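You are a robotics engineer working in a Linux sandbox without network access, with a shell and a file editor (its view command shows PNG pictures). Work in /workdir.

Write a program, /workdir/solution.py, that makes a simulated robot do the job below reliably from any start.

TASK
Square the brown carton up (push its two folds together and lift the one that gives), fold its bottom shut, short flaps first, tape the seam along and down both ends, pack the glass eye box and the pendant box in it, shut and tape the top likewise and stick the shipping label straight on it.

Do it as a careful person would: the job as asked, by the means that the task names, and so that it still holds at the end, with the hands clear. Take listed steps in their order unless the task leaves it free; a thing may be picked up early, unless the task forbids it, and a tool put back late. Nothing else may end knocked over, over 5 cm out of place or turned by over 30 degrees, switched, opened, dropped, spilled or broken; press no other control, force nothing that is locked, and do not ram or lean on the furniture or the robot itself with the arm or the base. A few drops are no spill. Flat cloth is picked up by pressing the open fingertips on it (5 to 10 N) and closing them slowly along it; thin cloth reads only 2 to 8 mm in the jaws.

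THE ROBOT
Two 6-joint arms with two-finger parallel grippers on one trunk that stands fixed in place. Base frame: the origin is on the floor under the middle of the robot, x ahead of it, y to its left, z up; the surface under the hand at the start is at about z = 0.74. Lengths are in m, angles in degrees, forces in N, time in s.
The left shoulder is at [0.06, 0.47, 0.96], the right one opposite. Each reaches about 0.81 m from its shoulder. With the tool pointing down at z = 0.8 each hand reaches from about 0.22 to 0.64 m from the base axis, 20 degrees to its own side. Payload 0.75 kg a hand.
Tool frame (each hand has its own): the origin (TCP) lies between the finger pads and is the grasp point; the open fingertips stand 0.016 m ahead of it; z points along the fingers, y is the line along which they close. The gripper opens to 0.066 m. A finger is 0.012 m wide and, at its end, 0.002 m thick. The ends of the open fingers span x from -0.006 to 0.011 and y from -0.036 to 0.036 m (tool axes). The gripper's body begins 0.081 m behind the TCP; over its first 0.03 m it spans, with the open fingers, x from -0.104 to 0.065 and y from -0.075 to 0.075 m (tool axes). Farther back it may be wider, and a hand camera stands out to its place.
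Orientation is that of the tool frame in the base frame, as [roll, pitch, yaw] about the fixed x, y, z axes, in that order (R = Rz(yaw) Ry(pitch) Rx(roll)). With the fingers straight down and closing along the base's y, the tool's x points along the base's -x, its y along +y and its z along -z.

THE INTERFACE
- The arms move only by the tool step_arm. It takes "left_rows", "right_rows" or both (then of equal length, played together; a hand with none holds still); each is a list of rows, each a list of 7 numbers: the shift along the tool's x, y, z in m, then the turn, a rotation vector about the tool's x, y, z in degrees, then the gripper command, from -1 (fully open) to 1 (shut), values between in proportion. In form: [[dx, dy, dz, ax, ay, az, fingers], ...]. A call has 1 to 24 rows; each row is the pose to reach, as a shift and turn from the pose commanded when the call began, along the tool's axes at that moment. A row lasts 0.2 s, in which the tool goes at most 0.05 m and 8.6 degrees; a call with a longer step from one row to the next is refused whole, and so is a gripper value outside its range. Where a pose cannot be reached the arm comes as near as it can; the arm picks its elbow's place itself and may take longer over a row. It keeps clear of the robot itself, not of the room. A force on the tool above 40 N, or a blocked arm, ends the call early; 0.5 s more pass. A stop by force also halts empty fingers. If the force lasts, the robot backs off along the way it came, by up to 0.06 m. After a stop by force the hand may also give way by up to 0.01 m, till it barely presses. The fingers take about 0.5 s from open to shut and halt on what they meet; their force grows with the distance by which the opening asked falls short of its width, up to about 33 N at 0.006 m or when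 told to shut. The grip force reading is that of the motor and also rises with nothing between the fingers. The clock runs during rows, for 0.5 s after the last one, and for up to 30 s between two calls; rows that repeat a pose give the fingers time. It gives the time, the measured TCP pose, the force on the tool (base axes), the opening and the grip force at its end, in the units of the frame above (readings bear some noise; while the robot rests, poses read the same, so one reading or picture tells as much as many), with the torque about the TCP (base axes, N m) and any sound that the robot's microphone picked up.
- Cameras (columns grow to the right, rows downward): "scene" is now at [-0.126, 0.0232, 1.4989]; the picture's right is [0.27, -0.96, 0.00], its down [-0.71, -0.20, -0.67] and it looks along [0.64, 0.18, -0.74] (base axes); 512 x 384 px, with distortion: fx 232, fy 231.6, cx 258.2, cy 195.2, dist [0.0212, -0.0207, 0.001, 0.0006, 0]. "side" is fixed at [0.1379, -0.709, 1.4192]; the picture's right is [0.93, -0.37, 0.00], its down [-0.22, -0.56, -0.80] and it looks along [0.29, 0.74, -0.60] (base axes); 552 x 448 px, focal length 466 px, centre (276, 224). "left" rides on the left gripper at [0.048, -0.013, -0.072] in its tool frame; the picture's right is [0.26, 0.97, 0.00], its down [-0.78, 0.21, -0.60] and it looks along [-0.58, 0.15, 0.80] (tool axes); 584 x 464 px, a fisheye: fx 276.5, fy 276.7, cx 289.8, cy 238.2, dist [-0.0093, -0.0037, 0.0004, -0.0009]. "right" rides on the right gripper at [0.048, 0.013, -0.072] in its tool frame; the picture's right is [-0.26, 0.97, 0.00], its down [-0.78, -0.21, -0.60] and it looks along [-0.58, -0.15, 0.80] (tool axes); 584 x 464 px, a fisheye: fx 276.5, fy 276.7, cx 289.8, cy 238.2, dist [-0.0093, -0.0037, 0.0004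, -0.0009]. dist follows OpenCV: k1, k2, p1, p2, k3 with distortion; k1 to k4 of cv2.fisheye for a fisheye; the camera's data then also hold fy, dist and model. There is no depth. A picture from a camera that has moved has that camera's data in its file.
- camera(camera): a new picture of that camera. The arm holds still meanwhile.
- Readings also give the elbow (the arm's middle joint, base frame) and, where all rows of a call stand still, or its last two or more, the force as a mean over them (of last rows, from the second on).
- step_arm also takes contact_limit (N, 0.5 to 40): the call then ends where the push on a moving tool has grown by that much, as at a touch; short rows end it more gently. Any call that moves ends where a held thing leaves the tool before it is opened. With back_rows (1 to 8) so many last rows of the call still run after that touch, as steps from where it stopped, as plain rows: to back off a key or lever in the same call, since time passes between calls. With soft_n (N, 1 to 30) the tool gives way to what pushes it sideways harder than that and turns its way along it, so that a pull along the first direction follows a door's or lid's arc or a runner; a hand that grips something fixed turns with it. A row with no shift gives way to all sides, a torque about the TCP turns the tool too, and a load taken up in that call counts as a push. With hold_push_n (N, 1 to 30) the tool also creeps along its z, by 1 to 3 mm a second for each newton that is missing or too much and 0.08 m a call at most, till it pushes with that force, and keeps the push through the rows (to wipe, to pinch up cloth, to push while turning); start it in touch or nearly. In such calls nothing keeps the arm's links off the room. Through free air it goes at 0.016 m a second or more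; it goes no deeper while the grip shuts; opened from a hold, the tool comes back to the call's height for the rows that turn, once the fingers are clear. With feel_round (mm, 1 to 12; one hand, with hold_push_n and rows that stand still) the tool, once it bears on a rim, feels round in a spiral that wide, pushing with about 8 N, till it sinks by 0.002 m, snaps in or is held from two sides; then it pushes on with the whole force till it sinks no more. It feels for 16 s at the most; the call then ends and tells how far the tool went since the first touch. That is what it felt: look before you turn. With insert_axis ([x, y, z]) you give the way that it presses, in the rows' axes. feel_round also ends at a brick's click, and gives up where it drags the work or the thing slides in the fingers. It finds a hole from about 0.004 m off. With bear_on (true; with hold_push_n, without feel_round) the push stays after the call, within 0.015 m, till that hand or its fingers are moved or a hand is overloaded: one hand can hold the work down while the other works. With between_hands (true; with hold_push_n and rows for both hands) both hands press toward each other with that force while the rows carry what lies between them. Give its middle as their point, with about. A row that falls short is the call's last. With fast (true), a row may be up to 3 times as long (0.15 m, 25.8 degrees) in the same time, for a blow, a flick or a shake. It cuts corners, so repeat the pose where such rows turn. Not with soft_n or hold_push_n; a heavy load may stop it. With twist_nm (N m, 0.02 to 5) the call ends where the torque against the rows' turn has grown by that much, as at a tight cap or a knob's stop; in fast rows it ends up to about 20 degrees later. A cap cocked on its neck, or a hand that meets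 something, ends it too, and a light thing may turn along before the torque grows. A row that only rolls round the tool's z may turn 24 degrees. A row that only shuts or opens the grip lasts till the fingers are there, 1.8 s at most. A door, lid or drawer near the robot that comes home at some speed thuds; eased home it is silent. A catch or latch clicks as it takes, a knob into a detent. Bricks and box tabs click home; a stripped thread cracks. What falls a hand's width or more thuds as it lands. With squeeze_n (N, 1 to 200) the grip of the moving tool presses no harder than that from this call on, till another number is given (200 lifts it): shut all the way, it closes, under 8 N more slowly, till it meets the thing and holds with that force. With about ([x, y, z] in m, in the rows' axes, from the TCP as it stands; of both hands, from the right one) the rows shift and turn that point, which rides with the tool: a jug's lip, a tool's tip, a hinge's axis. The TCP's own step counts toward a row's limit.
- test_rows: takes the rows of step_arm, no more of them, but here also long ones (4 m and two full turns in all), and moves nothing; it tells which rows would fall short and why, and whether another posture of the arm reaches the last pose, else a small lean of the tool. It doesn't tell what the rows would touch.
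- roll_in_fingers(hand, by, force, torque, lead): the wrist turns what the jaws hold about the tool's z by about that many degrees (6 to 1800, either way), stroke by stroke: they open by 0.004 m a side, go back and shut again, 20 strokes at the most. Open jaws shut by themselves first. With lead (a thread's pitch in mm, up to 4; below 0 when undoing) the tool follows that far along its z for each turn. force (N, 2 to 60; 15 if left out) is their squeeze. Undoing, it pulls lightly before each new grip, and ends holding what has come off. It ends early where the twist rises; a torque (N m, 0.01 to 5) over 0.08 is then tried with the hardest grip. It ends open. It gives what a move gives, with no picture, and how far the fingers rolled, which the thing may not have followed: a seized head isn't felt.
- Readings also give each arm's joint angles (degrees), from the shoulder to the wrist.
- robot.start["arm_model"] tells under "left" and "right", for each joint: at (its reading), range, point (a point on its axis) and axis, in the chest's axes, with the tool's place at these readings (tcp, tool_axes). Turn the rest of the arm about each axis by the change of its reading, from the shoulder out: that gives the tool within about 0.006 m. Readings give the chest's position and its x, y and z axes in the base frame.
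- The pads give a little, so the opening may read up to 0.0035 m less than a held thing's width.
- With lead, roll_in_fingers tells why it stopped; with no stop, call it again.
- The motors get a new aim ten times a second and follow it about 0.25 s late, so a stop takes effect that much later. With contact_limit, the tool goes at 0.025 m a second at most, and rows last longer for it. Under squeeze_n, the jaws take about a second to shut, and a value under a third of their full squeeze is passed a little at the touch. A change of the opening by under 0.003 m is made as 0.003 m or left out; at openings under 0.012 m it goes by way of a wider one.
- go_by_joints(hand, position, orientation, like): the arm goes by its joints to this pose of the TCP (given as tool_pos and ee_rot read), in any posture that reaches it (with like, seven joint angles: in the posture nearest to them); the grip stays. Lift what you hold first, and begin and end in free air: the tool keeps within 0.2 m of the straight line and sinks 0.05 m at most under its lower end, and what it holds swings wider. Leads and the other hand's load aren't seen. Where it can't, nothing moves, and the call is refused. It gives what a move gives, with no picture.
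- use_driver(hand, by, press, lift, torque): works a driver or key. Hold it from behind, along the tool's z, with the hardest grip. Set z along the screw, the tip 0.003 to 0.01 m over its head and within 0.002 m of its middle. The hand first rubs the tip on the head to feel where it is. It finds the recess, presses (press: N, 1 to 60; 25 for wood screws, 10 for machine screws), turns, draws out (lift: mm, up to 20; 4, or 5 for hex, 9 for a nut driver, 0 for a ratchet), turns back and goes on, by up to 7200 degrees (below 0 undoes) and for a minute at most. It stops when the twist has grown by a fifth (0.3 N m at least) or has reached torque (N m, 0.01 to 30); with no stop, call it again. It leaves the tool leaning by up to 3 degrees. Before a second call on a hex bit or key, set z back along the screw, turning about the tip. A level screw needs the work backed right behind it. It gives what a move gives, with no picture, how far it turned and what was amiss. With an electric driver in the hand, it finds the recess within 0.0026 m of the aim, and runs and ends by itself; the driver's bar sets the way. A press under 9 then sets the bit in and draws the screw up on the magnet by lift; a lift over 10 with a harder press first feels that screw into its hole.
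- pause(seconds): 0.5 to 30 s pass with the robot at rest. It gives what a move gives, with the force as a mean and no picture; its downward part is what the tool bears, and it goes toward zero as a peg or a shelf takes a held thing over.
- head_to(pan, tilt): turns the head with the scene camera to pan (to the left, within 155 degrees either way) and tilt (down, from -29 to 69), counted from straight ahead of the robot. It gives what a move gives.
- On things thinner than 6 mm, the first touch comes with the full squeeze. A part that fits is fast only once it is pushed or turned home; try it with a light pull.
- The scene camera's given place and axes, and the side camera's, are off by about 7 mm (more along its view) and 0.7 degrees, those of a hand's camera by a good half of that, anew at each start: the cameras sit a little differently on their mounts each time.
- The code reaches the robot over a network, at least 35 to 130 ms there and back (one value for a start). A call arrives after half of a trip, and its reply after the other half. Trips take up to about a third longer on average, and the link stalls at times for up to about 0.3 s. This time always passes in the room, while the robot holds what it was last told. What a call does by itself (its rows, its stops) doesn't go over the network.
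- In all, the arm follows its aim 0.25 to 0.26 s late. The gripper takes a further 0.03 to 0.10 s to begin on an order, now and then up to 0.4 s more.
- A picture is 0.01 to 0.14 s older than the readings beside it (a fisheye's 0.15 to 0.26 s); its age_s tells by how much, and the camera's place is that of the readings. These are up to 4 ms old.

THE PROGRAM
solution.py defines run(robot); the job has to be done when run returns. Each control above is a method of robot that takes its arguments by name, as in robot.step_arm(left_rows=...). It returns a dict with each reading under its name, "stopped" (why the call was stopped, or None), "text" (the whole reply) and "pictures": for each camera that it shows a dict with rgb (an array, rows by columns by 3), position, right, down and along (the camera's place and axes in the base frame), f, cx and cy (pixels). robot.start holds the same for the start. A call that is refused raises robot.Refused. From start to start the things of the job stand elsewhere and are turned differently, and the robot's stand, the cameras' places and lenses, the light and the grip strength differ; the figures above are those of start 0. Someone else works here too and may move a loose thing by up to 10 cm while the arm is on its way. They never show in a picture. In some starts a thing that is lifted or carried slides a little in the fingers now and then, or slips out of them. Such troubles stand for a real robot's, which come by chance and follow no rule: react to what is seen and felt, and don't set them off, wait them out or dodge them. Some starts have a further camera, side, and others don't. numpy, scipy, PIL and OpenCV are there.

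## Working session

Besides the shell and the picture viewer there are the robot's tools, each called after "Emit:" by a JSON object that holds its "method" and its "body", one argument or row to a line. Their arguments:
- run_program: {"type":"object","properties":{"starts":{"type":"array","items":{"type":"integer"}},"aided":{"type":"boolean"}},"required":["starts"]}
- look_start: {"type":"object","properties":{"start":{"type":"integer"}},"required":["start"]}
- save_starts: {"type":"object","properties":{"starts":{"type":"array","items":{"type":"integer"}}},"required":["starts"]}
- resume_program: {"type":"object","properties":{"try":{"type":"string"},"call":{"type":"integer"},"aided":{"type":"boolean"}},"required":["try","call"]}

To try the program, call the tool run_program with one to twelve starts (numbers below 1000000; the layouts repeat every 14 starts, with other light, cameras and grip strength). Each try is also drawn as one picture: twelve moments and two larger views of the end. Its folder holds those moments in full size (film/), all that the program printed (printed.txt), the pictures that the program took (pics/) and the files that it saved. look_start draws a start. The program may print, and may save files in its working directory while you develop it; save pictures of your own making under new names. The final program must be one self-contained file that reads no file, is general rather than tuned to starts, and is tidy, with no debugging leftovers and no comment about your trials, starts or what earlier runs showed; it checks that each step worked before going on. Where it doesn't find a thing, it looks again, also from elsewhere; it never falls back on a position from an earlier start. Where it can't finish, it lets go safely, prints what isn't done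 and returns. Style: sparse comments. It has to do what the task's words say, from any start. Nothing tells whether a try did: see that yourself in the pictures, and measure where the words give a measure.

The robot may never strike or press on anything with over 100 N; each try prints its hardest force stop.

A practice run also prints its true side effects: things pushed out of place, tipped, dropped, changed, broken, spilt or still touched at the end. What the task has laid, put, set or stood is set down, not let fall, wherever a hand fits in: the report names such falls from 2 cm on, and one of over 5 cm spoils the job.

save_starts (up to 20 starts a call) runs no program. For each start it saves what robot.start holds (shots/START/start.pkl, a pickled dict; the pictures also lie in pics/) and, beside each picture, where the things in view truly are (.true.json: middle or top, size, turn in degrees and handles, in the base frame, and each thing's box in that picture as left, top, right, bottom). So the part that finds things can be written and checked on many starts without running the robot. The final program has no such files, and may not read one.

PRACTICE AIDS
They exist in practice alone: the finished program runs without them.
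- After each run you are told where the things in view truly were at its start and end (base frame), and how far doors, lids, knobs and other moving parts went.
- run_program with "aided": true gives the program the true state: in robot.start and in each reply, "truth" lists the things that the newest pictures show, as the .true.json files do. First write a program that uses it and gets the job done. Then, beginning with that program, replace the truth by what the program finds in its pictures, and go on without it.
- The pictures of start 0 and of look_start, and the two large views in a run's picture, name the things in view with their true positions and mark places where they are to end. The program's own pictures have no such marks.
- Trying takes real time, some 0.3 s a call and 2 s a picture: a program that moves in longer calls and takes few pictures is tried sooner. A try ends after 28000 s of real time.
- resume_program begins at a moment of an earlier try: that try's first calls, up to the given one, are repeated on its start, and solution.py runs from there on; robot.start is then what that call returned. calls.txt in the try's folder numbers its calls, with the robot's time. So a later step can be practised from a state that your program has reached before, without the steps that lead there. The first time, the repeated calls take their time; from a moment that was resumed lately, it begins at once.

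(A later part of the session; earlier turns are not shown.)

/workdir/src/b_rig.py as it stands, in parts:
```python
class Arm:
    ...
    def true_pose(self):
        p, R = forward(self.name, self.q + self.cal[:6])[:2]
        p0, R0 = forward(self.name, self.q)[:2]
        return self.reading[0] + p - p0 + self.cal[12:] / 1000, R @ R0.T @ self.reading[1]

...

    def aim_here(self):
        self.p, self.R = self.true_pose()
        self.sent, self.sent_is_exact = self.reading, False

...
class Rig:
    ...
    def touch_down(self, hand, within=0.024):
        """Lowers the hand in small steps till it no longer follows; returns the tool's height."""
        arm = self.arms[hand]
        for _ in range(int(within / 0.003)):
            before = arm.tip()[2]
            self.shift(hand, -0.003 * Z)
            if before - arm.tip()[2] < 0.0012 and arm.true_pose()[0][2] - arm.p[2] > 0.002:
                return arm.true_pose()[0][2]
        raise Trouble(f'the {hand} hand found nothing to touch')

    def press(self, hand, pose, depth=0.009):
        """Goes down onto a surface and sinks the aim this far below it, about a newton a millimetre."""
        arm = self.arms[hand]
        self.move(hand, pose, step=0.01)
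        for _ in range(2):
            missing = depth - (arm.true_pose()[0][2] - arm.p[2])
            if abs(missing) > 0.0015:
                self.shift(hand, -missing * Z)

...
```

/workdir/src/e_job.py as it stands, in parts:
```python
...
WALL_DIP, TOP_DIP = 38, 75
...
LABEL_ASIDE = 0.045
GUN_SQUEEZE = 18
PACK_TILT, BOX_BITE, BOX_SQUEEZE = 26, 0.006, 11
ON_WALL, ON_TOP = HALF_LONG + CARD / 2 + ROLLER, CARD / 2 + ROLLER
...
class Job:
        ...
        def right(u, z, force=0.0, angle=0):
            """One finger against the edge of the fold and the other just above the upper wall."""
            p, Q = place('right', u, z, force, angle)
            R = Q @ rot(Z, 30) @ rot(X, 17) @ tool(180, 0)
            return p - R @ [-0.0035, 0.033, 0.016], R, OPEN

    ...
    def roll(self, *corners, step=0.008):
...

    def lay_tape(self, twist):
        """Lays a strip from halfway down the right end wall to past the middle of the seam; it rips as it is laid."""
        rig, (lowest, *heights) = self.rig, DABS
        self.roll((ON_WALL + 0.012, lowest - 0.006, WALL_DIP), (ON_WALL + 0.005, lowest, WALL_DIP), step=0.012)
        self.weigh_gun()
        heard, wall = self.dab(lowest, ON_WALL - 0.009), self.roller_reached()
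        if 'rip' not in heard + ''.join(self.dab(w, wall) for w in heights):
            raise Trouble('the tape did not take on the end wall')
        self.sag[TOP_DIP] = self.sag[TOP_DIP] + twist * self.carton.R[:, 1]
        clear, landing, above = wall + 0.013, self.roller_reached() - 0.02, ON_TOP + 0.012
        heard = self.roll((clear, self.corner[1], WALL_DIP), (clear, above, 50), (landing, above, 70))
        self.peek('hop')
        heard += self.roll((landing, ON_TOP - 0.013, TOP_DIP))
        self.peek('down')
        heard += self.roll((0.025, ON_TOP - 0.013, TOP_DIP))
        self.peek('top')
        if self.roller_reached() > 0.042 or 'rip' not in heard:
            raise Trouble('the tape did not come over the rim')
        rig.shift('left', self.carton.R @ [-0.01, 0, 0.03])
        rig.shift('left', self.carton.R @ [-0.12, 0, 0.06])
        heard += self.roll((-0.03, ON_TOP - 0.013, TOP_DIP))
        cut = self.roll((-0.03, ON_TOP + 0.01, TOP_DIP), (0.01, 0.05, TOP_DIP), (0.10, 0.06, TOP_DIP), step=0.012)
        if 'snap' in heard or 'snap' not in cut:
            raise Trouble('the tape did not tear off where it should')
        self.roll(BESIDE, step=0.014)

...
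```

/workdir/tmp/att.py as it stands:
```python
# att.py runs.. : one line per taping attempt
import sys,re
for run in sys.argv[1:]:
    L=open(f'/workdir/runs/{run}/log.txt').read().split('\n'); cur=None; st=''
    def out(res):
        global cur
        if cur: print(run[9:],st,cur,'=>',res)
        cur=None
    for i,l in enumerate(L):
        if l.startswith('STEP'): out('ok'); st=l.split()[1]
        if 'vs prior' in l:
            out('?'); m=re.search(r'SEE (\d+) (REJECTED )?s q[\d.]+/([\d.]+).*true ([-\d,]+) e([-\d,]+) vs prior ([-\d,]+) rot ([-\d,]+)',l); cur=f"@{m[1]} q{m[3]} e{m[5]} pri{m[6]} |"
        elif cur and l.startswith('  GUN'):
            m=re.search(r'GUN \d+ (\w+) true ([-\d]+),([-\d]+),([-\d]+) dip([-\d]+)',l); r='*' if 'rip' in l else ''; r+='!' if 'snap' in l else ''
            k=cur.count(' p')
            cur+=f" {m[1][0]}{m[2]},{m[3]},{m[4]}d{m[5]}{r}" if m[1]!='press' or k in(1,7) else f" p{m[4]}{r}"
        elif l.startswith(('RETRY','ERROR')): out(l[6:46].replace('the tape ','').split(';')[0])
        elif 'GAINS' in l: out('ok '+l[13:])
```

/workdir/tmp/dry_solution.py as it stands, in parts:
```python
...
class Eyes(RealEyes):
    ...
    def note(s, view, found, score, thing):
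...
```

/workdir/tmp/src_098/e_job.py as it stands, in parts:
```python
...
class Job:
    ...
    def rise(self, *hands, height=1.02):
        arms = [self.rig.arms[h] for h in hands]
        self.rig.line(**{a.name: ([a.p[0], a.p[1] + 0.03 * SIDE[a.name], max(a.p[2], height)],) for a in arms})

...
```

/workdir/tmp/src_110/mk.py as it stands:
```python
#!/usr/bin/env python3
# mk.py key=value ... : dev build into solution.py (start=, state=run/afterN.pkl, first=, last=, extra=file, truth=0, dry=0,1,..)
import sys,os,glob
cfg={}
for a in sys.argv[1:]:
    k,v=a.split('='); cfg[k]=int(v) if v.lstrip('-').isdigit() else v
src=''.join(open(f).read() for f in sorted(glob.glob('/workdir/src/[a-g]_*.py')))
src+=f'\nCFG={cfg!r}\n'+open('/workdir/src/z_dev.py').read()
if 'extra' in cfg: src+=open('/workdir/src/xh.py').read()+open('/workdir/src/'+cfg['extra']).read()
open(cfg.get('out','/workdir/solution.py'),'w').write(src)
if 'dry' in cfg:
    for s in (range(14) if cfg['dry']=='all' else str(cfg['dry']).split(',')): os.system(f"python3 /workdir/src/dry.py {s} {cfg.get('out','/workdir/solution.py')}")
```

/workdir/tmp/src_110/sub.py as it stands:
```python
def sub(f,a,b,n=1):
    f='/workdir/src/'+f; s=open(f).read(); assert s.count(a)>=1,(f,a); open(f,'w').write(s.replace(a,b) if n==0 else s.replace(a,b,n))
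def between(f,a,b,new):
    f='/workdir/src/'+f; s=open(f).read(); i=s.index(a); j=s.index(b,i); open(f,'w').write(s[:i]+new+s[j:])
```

```bash
cd /workdir/src; cat > /tmp/ed.py <<'EOF'
from sub import *
f='b_rig.py'
sub(f,'''    def aim_here(self):''','''    def rise(self):
        """How far the hand stands above its aim."""
        return self.true_pose()[0][2] - self.p[2]

    def aim_here(self):''')
sub(f,"and arm.true_pose()[0][2] - arm.p[2] > 0.002:","and arm.rise() > 0.002:")
sub(f,"missing = depth - (arm.true_pose()[0][2] - arm.p[2])","missing = depth - arm.rise()")
f='e_job.py'
sub(f,'''        heard += self.roll((landing, ON_TOP - 0.013, TOP_DIP))
        self.peek('down')
        heard += self.roll((0.025, ON_TOP - 0.013, TOP_DIP))
''','''        unloaded = rig.right.rise()
        heard += self.roll((landing, ON_TOP - 0.014, TOP_DIP))
        self.peek('down')
        heard += self.roll_on_top(0.025, unloaded)
''')
sub(f,"heard += self.roll((-0.03, ON_TOP - 0.013, TOP_DIP))","heard += self.roll_on_top(-0.03, unloaded)")
sub(f,'''    def lay_tape(self, twist):''','''    def roll_on_top(self, to, unloaded):
        """Rolls along the seam, bearing down harder if the arm has given way too little for the tape to stick."""
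        u, w, dip = self.corner
        w -= 1.3 * np.clip(ROLLER_PRESS - (self.rig.right.rise() - unloaded), 0, 0.005)
        self.note('PRESS', round(1000 * (self.rig.right.rise() - unloaded), 1), round(1000 * (ON_TOP - w), 1))
        return self.roll((u - 0.003, w, dip), (to, w, dip))

    def lay_tape(self, twist):''')
sub(f,"GUN_SQUEEZE = 18","GUN_SQUEEZE, ROLLER_PRESS = 18, 0.013")
EOF
PYTHONPATH=. python3 /tmp/ed.py; cd ..; W=150 ./dr '5:lay_tape' last=5 | head -4; cd src; python3 mk.py last=5
```

```text
[0] 
[1] 
[2] 
[3] 
```

Emit:
{"method": "run_program", "body": {
  "starts": [54,56,59,48],
  "aided": true
}}

```text
start 54: the program ran to its end; ended at 462 s after 255 calls; force stops 0; side effects: none; picture: runs/116_start54/film.png
truly, at the start (base frame, m): brown carton middle [0.412, -0.028, 0.742], turned -90.0 degrees; glass eye box middle [0.29, 0.163, 0.765], turned -104.0 degrees; brown carton inside top [0.375, -0.028, 0.836], turned -90.0 degrees; pendant box middle [0.4, 0.18, 0.76], turned -93.0 degrees; shipping label middle [0.51, 0.18, 0.815], turned -90.0 degrees; brown carton back bottom flap middle [0.322, -0.212, 0.752], turned to 0.0 degrees (shut 90.0, open 0.0); brown carton left bottom flap middle [0.326, -0.015, 0.749], turned to 0.0 degrees (shut 90.0, open 0.0); brown carton back wall middle [0.412, -0.212, 0.752], turned to 178.0 degrees (shut 90.0, open 0.0); brown carton front bottom flap middle [0.322, -0.028, 0.742], turned to 0.0 degrees (shut 90.0, open 0.0); brown carton left wall middle [0.412, -0.015, 0.749], turned to 2.0 degrees (shut 90.0, open 0.0); brown carton back top flap middle [0.502, -0.212, 0.752], turned to 0.0 degrees (shut 90.0, open 0.0); brown carton left top flap middle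 [0.498, -0.015, 0.749], turned to 0.0 degrees (shut 90.0, open 0.0); brown carton front top flap middle [0.502, -0.028, 0.742], turned to 0.0 degrees (shut 90.0, open 0.0); label feeder middle [0.536, 0.18, 0.777], turned -90.0 degrees; red tape gun middle [0.474, -0.426, 0.769], turned 10.0 degrees
truly, at the end (base frame, m): brown carton middle [0.311, -0.137, 0.876], turned -43.0 degrees; glass eye box middle [0.29, 0.163, 0.765], turned -104.0 degrees; brown carton inside top [0.376, -0.068, 0.914], turned -43.0 degrees; pendant box middle [0.437, 0.273, 0.76], turned -95.0 degrees; shipping label middle [0.51, 0.18, 0.815], turned -90.0 degrees; brown carton right wall middle [0.455, -0.143, 0.876], turned to 88.9 degrees (shut 90.0, open 0.0); brown carton right bottom flap middle [0.421, -0.11, 0.916], turned to 90.0 degrees (shut 90.0, open 0.0); brown carton back bottom flap middle [0.411, -0.036, 0.919], turned to 90.2 degrees (shut 90.0, open 0.0); brown carton front bottom flap middle [0.344, -0.103, 0.92], turned to 90.0 degrees (shut 90.0, open 0.0); brown carton left wall middle [0.3, 0.004, 0.876], turned to 88.9 degrees (shut 90.0, open 0.0); brown carton left bottom flap middle [0.333, -0.029, 0.916], turned to 90.0 degrees (shut 90.0, open 0.0); brown carton right top flap middle [0.455, -0.143, 0.79], turned to -0.0 degrees (shut 90.0, open 0.0); brown carton back wall middle [0.443, -0.002, 0.876], turned to 91.1 degrees (shut 90.0, open 0.0); brown carton left top flap middle [0.3, 0.004, 0.79], turned to 0.0 degrees (shut 90.0, open 0.0); brown carton back top flap middle [0.444, -0.001, 0.786], turned to -1.0 degrees (shut 90.0, open 0.0); brown carton front top flap middle [0.312, -0.136, 0.786], turned to 1.9 degrees (shut 90.0, open 0.0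)
truly, parts that move: brown carton back bottom flap turns from 90 (shut) to 0 (open) degrees: 0 at the start, -5.4 to 90.3 on the way, 90.2 at the end; brown carton left bottom flap turns from 90 (shut) to 0 (open) degrees: 0 at the start, -40.7 to 96.3 on the way, 90 at the end; brown carton back wall turns from 90 (shut) to 0 (open) degrees: 178 at the start, 45 to 178 on the way, 91.1 at the end; brown carton front bottom flap turns from 90 (shut) to 0 (open) degrees: 0 at the start, -1.5 to 90.4 on the way, 90 at the end; brown carton left wall turns from 90 (shut) to 0 (open) degrees: 2 at the start, 2 to 135 on the way, 88.9 at the end; brown carton back top flap turns from 90 (shut) to 0 (open) degrees: 0 at the start, -3.3 to 3.7 on the way, -1 at the end; brown carton left top flap turns from 90 (shut) to 0 (open) degrees: 0 at the start, 0 to 0 on the way, 0 at the end; brown carton front top flap turns from 90 (shut) to 0 (open) degrees: 0 at the start, -3 to 4.6 on the way, 1.9 at the end

start 56: the program ran to its end; ended at 507 s after 281 calls; force stops 0; side effects: none; picture: runs/116_start56/film.png
truly, at the start (base frame, m): brown carton middle [0.412, -0.028, 0.742], turned -90.0 degrees; glass eye box middle [0.297, 0.156, 0.765], turned -52.0 degrees; brown carton inside top [0.375, -0.028, 0.836], turned -90.0 degrees; pendant box middle [0.402, 0.206, 0.76], turned 94.0 degrees; shipping label middle [0.51, 0.18, 0.815], turned -90.0 degrees; brown carton left bottom flap middle [0.326, -0.015, 0.749], turned to 0.0 degrees (shut 90.0, open 0.0); brown carton front bottom flap middle [0.322, -0.028, 0.742], turned to 0.0 degrees (shut 90.0, open 0.0); brown carton left wall middle [0.412, -0.015, 0.749], turned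 to 2.0 degrees (shut 90.0, open 0.0); brown carton back bottom flap middle [0.322, -0.212, 0.752], turned to 0.0 degrees (shut 90.0, open 0.0); brown carton back wall middle [0.412, -0.212, 0.752], turned to 178.0 degrees (shut 90.0, open 0.0); brown carton right bottom flap middle [0.326, -0.225, 0.745], turned to -0.0 degrees (shut 90.0, open 0.0); brown carton left top flap middle [0.498, -0.015, 0.749], turned to 0.0 degrees (shut 90.0, open 0.0); brown carton right wall middle [0.412, -0.225, 0.745], turned to 2.0 degrees (shut 90.0, open 0.0); brown carton front top flap middle [0.502, -0.028, 0.742], turned to 0.0 degrees (shut 90.0, open 0.0); label feeder middle [0.536, 0.18, 0.777], turned -90.0 degrees; brown carton back top flap middle [0.502, -0.212, 0.752], turned to 0.0 degrees (shut 90.0, open 0.0)
truly, at the end (base frame, m): brown carton middle [0.314, -0.142, 0.876], turned -43.0 degrees; glass eye box middle [0.297, 0.156, 0.765], turned -52.0 degrees; brown carton inside top [0.379, -0.073, 0.914], turned -43.0 degrees; pendant box middle [0.402, 0.206, 0.76], turned 94.0 degrees; shipping label middle [0.51, 0.18, 0.815], turned -90.0 degrees; brown carton right wall middle [0.459, -0.149, 0.876], turned to 87.9 degrees (shut 90.0, open 0.0); brown carton right bottom flap middle [0.426, -0.116, 0.916], turned to 90.0 degrees (shut 90.0, open 0.0); brown carton back bottom flap middle [0.416, -0.043, 0.919], turned to 90.2 degrees (shut 90.0, open 0.0); brown carton front bottom flap middle [0.346, -0.108, 0.92], turned to 89.8 degrees (shut 90.0, open 0.0); brown carton left wall middle [0.304, -0.002, 0.876], turned to 87.9 degrees (shut 90.0, open 0.0); brown carton right top flap middle [0.459, -0.149, 0.79], turned to -0.0 degrees (shut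 90.0, open 0.0); brown carton left bottom flap middle [0.336, -0.035, 0.916], turned to 90.0 degrees (shut 90.0, open 0.0); brown carton back wall middle [0.448, -0.009, 0.876], turned to 92.1 degrees (shut 90.0, open 0.0); brown carton left top flap middle [0.304, -0.002, 0.79], turned to 0.0 degrees (shut 90.0, open 0.0); brown carton back top flap middle [0.449, -0.009, 0.786], turned to -0.8 degrees (shut 90.0, open 0.0); brown carton front top flap middle [0.315, -0.141, 0.786], turned to 2.0 degrees (shut 90.0, open 0.0)
truly, parts that move: brown carton left bottom flap turns from 90 (shut) to 0 (open) degrees: 0 at the start, -40.8 to 94.9 on the way, 90 at the end; brown carton front bottom flap turns from 90 (shut) to 0 (open) degrees: 0 at the start, -1.9 to 90.4 on the way, 89.8 at the end; brown carton left wall turns from 90 (shut) to 0 (open) degrees: 2 at the start, 2 to 135 on the way, 87.9 at the end; brown carton back bottom flap turns from 90 (shut) to 0 (open) degrees: 0 at the start, -4.6 to 90.3 on the way, 90.2 at the end; brown carton back wall turns from 90 (shut) to 0 (open) degrees: 178 at the start, 45 to 178 on the way, 92.1 at the end; brown carton right bottom flap turns from 90 (shut) to 0 (open) degrees: -0 at the start, -40.7 to 94.3 on the way, 90 at the end; brown carton left top flap turns from 90 (shut) to 0 (open) degrees: 0 at the start, 0 to 0 on the way, 0 at the end; brown carton right wall turns from 90 (shut) to 0 (open) degrees: 2 at the start, 2 to 135 on the way, 87.9 at the end

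start 59: the program ran to its end; ended at 464 s after 259 calls; force stops 0; side effects: none; picture: runs/116_start59/film.png
truly, at the start (base frame, m): brown carton middle [0.408, -0.042, 0.742], turned -76.0 degrees; glass eye box middle [0.307, 0.154, 0.765], turned -81.0 degrees; brown carton inside top [0.372, -0.051, 0.836], turned -76.0 degrees; pendant box middle [0.402, 0.176, 0.76], turned -92.0 degrees; shipping label middle [0.559, 0.195, 0.815], turned -115.0 degrees; label feeder middle [0.583, 0.185, 0.777], turned -115.0 degrees; brown carton left bottom flap middle [0.321, -0.05, 0.749], turned to 0.0 degrees (shut 90.0, open 0.0); brown carton left wall middle [0.405, -0.03, 0.749], turned to 2.0 degrees (shut 90.0, open 0.0); brown carton front bottom flap middle [0.32, -0.063, 0.742], turned to 0.0 degrees (shut 90.0, open 0.0); brown carton left top flap middle [0.489, -0.009, 0.749], turned to 0.0 degrees (shut 90.0, open 0.0); brown carton front top flap middle [0.495, -0.021, 0.742], turned to 0.0 degrees (shut 90.0, open 0.0); brown carton back bottom flap middle [0.364, -0.243, 0.752], turned to 0.0 degrees (shut 90.0, open 0.0); brown carton right bottom flap middle [0.371, -0.254, 0.745], turned to -0.0 degrees (shut 90.0, open 0.0); brown carton back wall middle [0.451, -0.222, 0.752], turned to 178.0 degrees (shut 90.0, open 0.0); brown carton right wall middle [0.454, -0.234, 0.745], turned to 2.0 degrees (shut 90.0, open 0.0); brown carton back top flap middle [0.539, -0.2, 0.752], turned to 0.0 degrees (shut 90.0, open 0.0)
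truly, at the end (base frame, m): brown carton middle [0.318, -0.139, 0.876], turned -43.0 degrees; glass eye box middle [0.307, 0.154, 0.765], turned -81.0 degrees; brown carton inside top [0.383, -0.071, 0.914], turned -43.0 degrees; pendant box middle [0.402, 0.176, 0.76], turned -92.0 degrees; shipping label middle [0.559, 0.195, 0.815], turned -115.0 degrees; brown carton right wall middle [0.463, -0.147, 0.876], turned to 87.9 degrees (shut 90.0, open 0.0); brown carton right bottom flap middle [0.43, -0.113, 0.916], turned to 90.0 degrees (shut 90.0, open 0.0); brown carton back bottom flap middle [0.42, -0.041, 0.919], turned to 90.2 degrees (shut 90.0, open 0.0); brown carton front bottom flap middle [0.351, -0.105, 0.92], turned to 90.0 degrees (shut 90.0, open 0.0); brown carton left wall middle [0.308, 0.001, 0.876], turned to 87.9 degrees (shut 90.0, open 0.0); brown carton left bottom flap middle [0.341, -0.033, 0.916], turned to 90.0 degrees (shut 90.0, open 0.0); brown carton right top flap middle [0.463, -0.147, 0.79], turned to -0.0 degrees (shut 90.0, open 0.0); brown carton back wall middle [0.453, -0.007, 0.876], turned to 92.1 degrees (shut 90.0, open 0.0); brown carton left top flap middle [0.308, 0.001, 0.79], turned to 0.0 degrees (shut 90.0, open 0.0); brown carton back top flap middle [0.453, -0.006, 0.786], turned to -1.0 degrees (shut 90.0, open 0.0); brown carton front top flap middle [0.319, -0.138, 0.786], turned to 1.9 degrees (shut 90.0, open 0.0)
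truly, parts that move: brown carton left bottom flap turns from 90 (shut) to 0 (open) degrees: 0 at the start, -40.8 to 96.7 on the way, 90 at the end; brown carton left wall turns from 90 (shut) to 0 (open) degrees: 2 at the start, 2 to 135 on the way, 87.9 at the end; brown carton front bottom flap turns from 90 (shut) to 0 (open) degrees: 0 at the start, -0.8 to 90.4 on the way, 90 at the end; brown carton left top flap turns from 90 (shut) to 0 (open) degrees: 0 at the start, 0 to 0 on the way, 0 at the end; brown carton front top flap turns from 90 (shut) to 0 (open) degrees: 0 at the start, -2.9 to 3.7 on the way, 1.9 at the end; brown carton back bottom flap turns from 90 (shut) to 0 (open) degrees: 0 at the start, -5.8 to 90.3 on the way, 90.2 at the end; brown carton right bottom flap turns from 90 (shut) to 0 (open) degrees: -0 at the start, -41.2 to 94.2 on the way, 90 at the end; brown carton back wall turns from 90 (shut) to 0 (open) degrees: 178 at the start, 45 to 178 on the way, 92.1 at the end

start 48: the program ran to its end; ended at 468 s after 261 calls; force stops 0; side effects: none; picture: runs/116_start48/film.png
truly, at the start (base frame, m): brown carton middle [0.439, -0.04, 0.742], turned -80.0 degrees; glass eye box middle [0.301, 0.217, 0.765], turned -85.0 degrees; brown carton inside top [0.403, -0.046, 0.836], turned -80.0 degrees; pendant box middle [0.383, 0.211, 0.76], turned -89.0 degrees; shipping label middle [0.496, 0.182, 0.815], turned -110.0 degrees; brown carton left bottom flap middle [0.352, -0.042, 0.749], turned to 0.0 degrees (shut 90.0, open 0.0); brown carton front bottom flap middle [0.35, -0.055, 0.742], turned to 0.0 degrees (shut 90.0, open 0.0); brown carton left wall middle [0.437, -0.027, 0.749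], turned to 2.0 degrees (shut 90.0, open 0.0); brown carton back bottom flap middle [0.382, -0.237, 0.752], turned to 0.0 degrees (shut 90.0, open 0.0); brown carton right bottom flap middle [0.388, -0.249, 0.745], turned to -0.0 degrees (shut 90.0, open 0.0); brown carton left top flap middle [0.522, -0.013, 0.749], turned to 0.0 degrees (shut 90.0, open 0.0); brown carton back wall middle [0.47, -0.222, 0.752], turned to 178.0 degrees (shut 90.0, open 0.0); brown carton front top flap middle [0.528, -0.025, 0.742], turned to 0.0 degrees (shut 90.0, open 0.0); brown carton right wall middle [0.473, -0.235, 0.745], turned to 2.0 degrees (shut 90.0, open 0.0); brown carton back top flap middle [0.559, -0.207, 0.752], turned to 0.0 degrees (shut 90.0, open 0.0); label feeder middle [0.521, 0.173, 0.777], turned -110.0 degrees
truly, at the end (base frame, m): brown carton middle [0.315, -0.141, 0.876], turned -44.0 degrees; glass eye box middle [0.301, 0.217, 0.765], turned -85.0 degrees; brown carton inside top [0.381, -0.074, 0.914], turned -44.0 degrees; pendant box middle [0.383, 0.211, 0.76], turned -89.0 degrees; shipping label middle [0.496, 0.182, 0.815], turned -110.0 degrees; brown carton right wall middle [0.46, -0.151, 0.876], turned to 87.9 degrees (shut 90.0, open 0.0); brown carton right bottom flap middle [0.428, -0.117, 0.916], turned to 90.0 degrees (shut 90.0, open 0.0); brown carton back bottom flap middle [0.419, -0.044, 0.919], turned to 90.2 degrees (shut 90.0, open 0.0); brown carton front bottom flap middle [0.348, -0.107, 0.92], turned to 90.1 degrees (shut 90.0, open 0.0); brown carton left wall middle [0.308, -0.001, 0.876], turned to 87.9 degrees (shut 90.0, open 0.0); brown carton left bottom flap middle [0.34, -0.035, 0.916], turned to 90.0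 degrees (shut 90.0, open 0.0); brown carton right top flap middle [0.46, -0.151, 0.79], turned to -0.0 degrees (shut 90.0, open 0.0); brown carton back wall middle [0.452, -0.011, 0.876], turned to 92.1 degrees (shut 90.0, open 0.0); brown carton left top flap middle [0.308, -0.001, 0.79], turned to 0.0 degrees (shut 90.0, open 0.0); brown carton back top flap middle [0.453, -0.01, 0.786], turned to -1.1 degrees (shut 90.0, open 0.0); brown carton front top flap middle [0.317, -0.14, 0.786], turned to 1.9 degrees (shut 90.0, open 0.0)
truly, parts that move: brown carton left bottom flap turns from 90 (shut) to 0 (open) degrees: 0 at the start, -40.3 to 93.9 on the way, 90 at the end; brown carton front bottom flap turns from 90 (shut) to 0 (open) degrees: 0 at the start, -1 to 90.3 on the way, 90.1 at the end; brown carton left wall turns from 90 (shut) to 0 (open) degrees: 2 at the start, 2 to 135 on the way, 87.9 at the end; brown carton back bottom flap turns from 90 (shut) to 0 (open) degrees: 0 at the start, -5.2 to 90.3 on the way, 90.2 at the end; brown carton right bottom flap turns from 90 (shut) to 0 (open) degrees: -0 at the start, -40.8 to 93.7 on the way, 90 at the end; brown carton left top flap turns from 90 (shut) to 0 (open) degrees: 0 at the start, 0 to 0 on the way, 0 at the end; brown carton back wall turns from 90 (shut) to 0 (open) degrees: 178 at the start, 45 to 178 on the way, 92.1 at the end; brown carton front top flap turns from 90 (shut) to 0 (open) degrees: 0 at the start, -4 to 2.6 on the way, 1.9 at the end
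```

```bash
cd /workdir; python3 tmp/att.py 116_start54 116_start56 116_start59 116_start48 | cut -c1-200; grep -h -A1 'NOTE PRESS' runs/116_*/log.txt | grep -v '^--' | cut -c1-100; grep -H RETRY runs/116_*/log.txt | cut -c1-150
```

```text
54 5 @207 q0.59 e0,-5,0 pri6,-2,9 | p120,-1,-44d41 p-38* p-34 p-34 p-29 p-13* p115,3,7d40 h95,0,26d71 d91,0,14d74* t23,2,14d74* => ok 1.22 1.23 1.23 1.14 1.15
56 5 @233 q0.56 e2,4,-2 pri3,3,13 | p121,-3,-44d41 p-41* p-38* p-33* p-31 p-16* p120,-3,-4d42 h99,-3,26d72 d93,-2,14d74* t22,-2,13d74* => ok 1.22 1.23 1.24 1.16 1.15
59 5 @211 q0.54 e-4,-3,-2 pri4,4,18 | p121,-2,-45d42* p-44 p-39* p-35 p-32 p-17* p120,-5,-5d43 h101,-5,24d73 d93,-4,15d74* t23,-12,13d73* => ok 1.22 1.22 1.23 1.17 1.15
48 5 @212 q0.54 e-3,-1,-3 pri6,2,1 | p120,1,-39d41* p-33* p-29 p-30 p-24 p-8* p117,1,4d42* h91,0,32d71 d88,0,13d75 t22,0,13d74* => ok 1.22 1.24 1.23 1.17 1.18
  NOTE PRESS 5.4 20.5
242 426s r(467,-147,1104) e1,-1,1 r2 F4,1,3 w21.8 # rip, rip 
  NOTE PRESS 10.1 24.2
246 431s r(427,-110,1101) e-1,0,4 r2 F4,2,3 w21.8 # rip 
  NOTE PRESS 12.4 14.8
237 420s r(468,-142,1109) e1,-1,0 r1 F4,2,1 w21.8 # rip, rip 
  NOTE PRESS 11.8 16.4
241 425s r(428,-104,1107) e2,-1,1 r2 F4,3,3 w21.8 # rip 
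  NOTE PRESS 9.9 18.0
263 466s r(472,-137,1104) e2,-2,1 r1 F4,1,1 w21.8 # rip, rip 
  NOTE PRESS 12.2 19.1
267 471s r(431,-100,1103) e1,-1,1 r2 F4,2,3 w21.8 # rip 
  NOTE PRESS 10.8 16.9
241 423s r(473,-135,1105) e1,-2,-1 r1 F5,3,1 w21.8 # rip, rip 
  NOTE PRESS 10.5 20.1
245 428s r(433,-97,1102) e2,0,2 r2 F4,2,2 w21.8 # rip 
runs/116_start56/log.txt:RETRY the carton did not open; trying again
```

```bash
cd /workdir/src; python3 final.py; cp ../solution.py ../tmp/final_117.py
```

```text
/workdir/solution.py 1966 lines, longest 141
```

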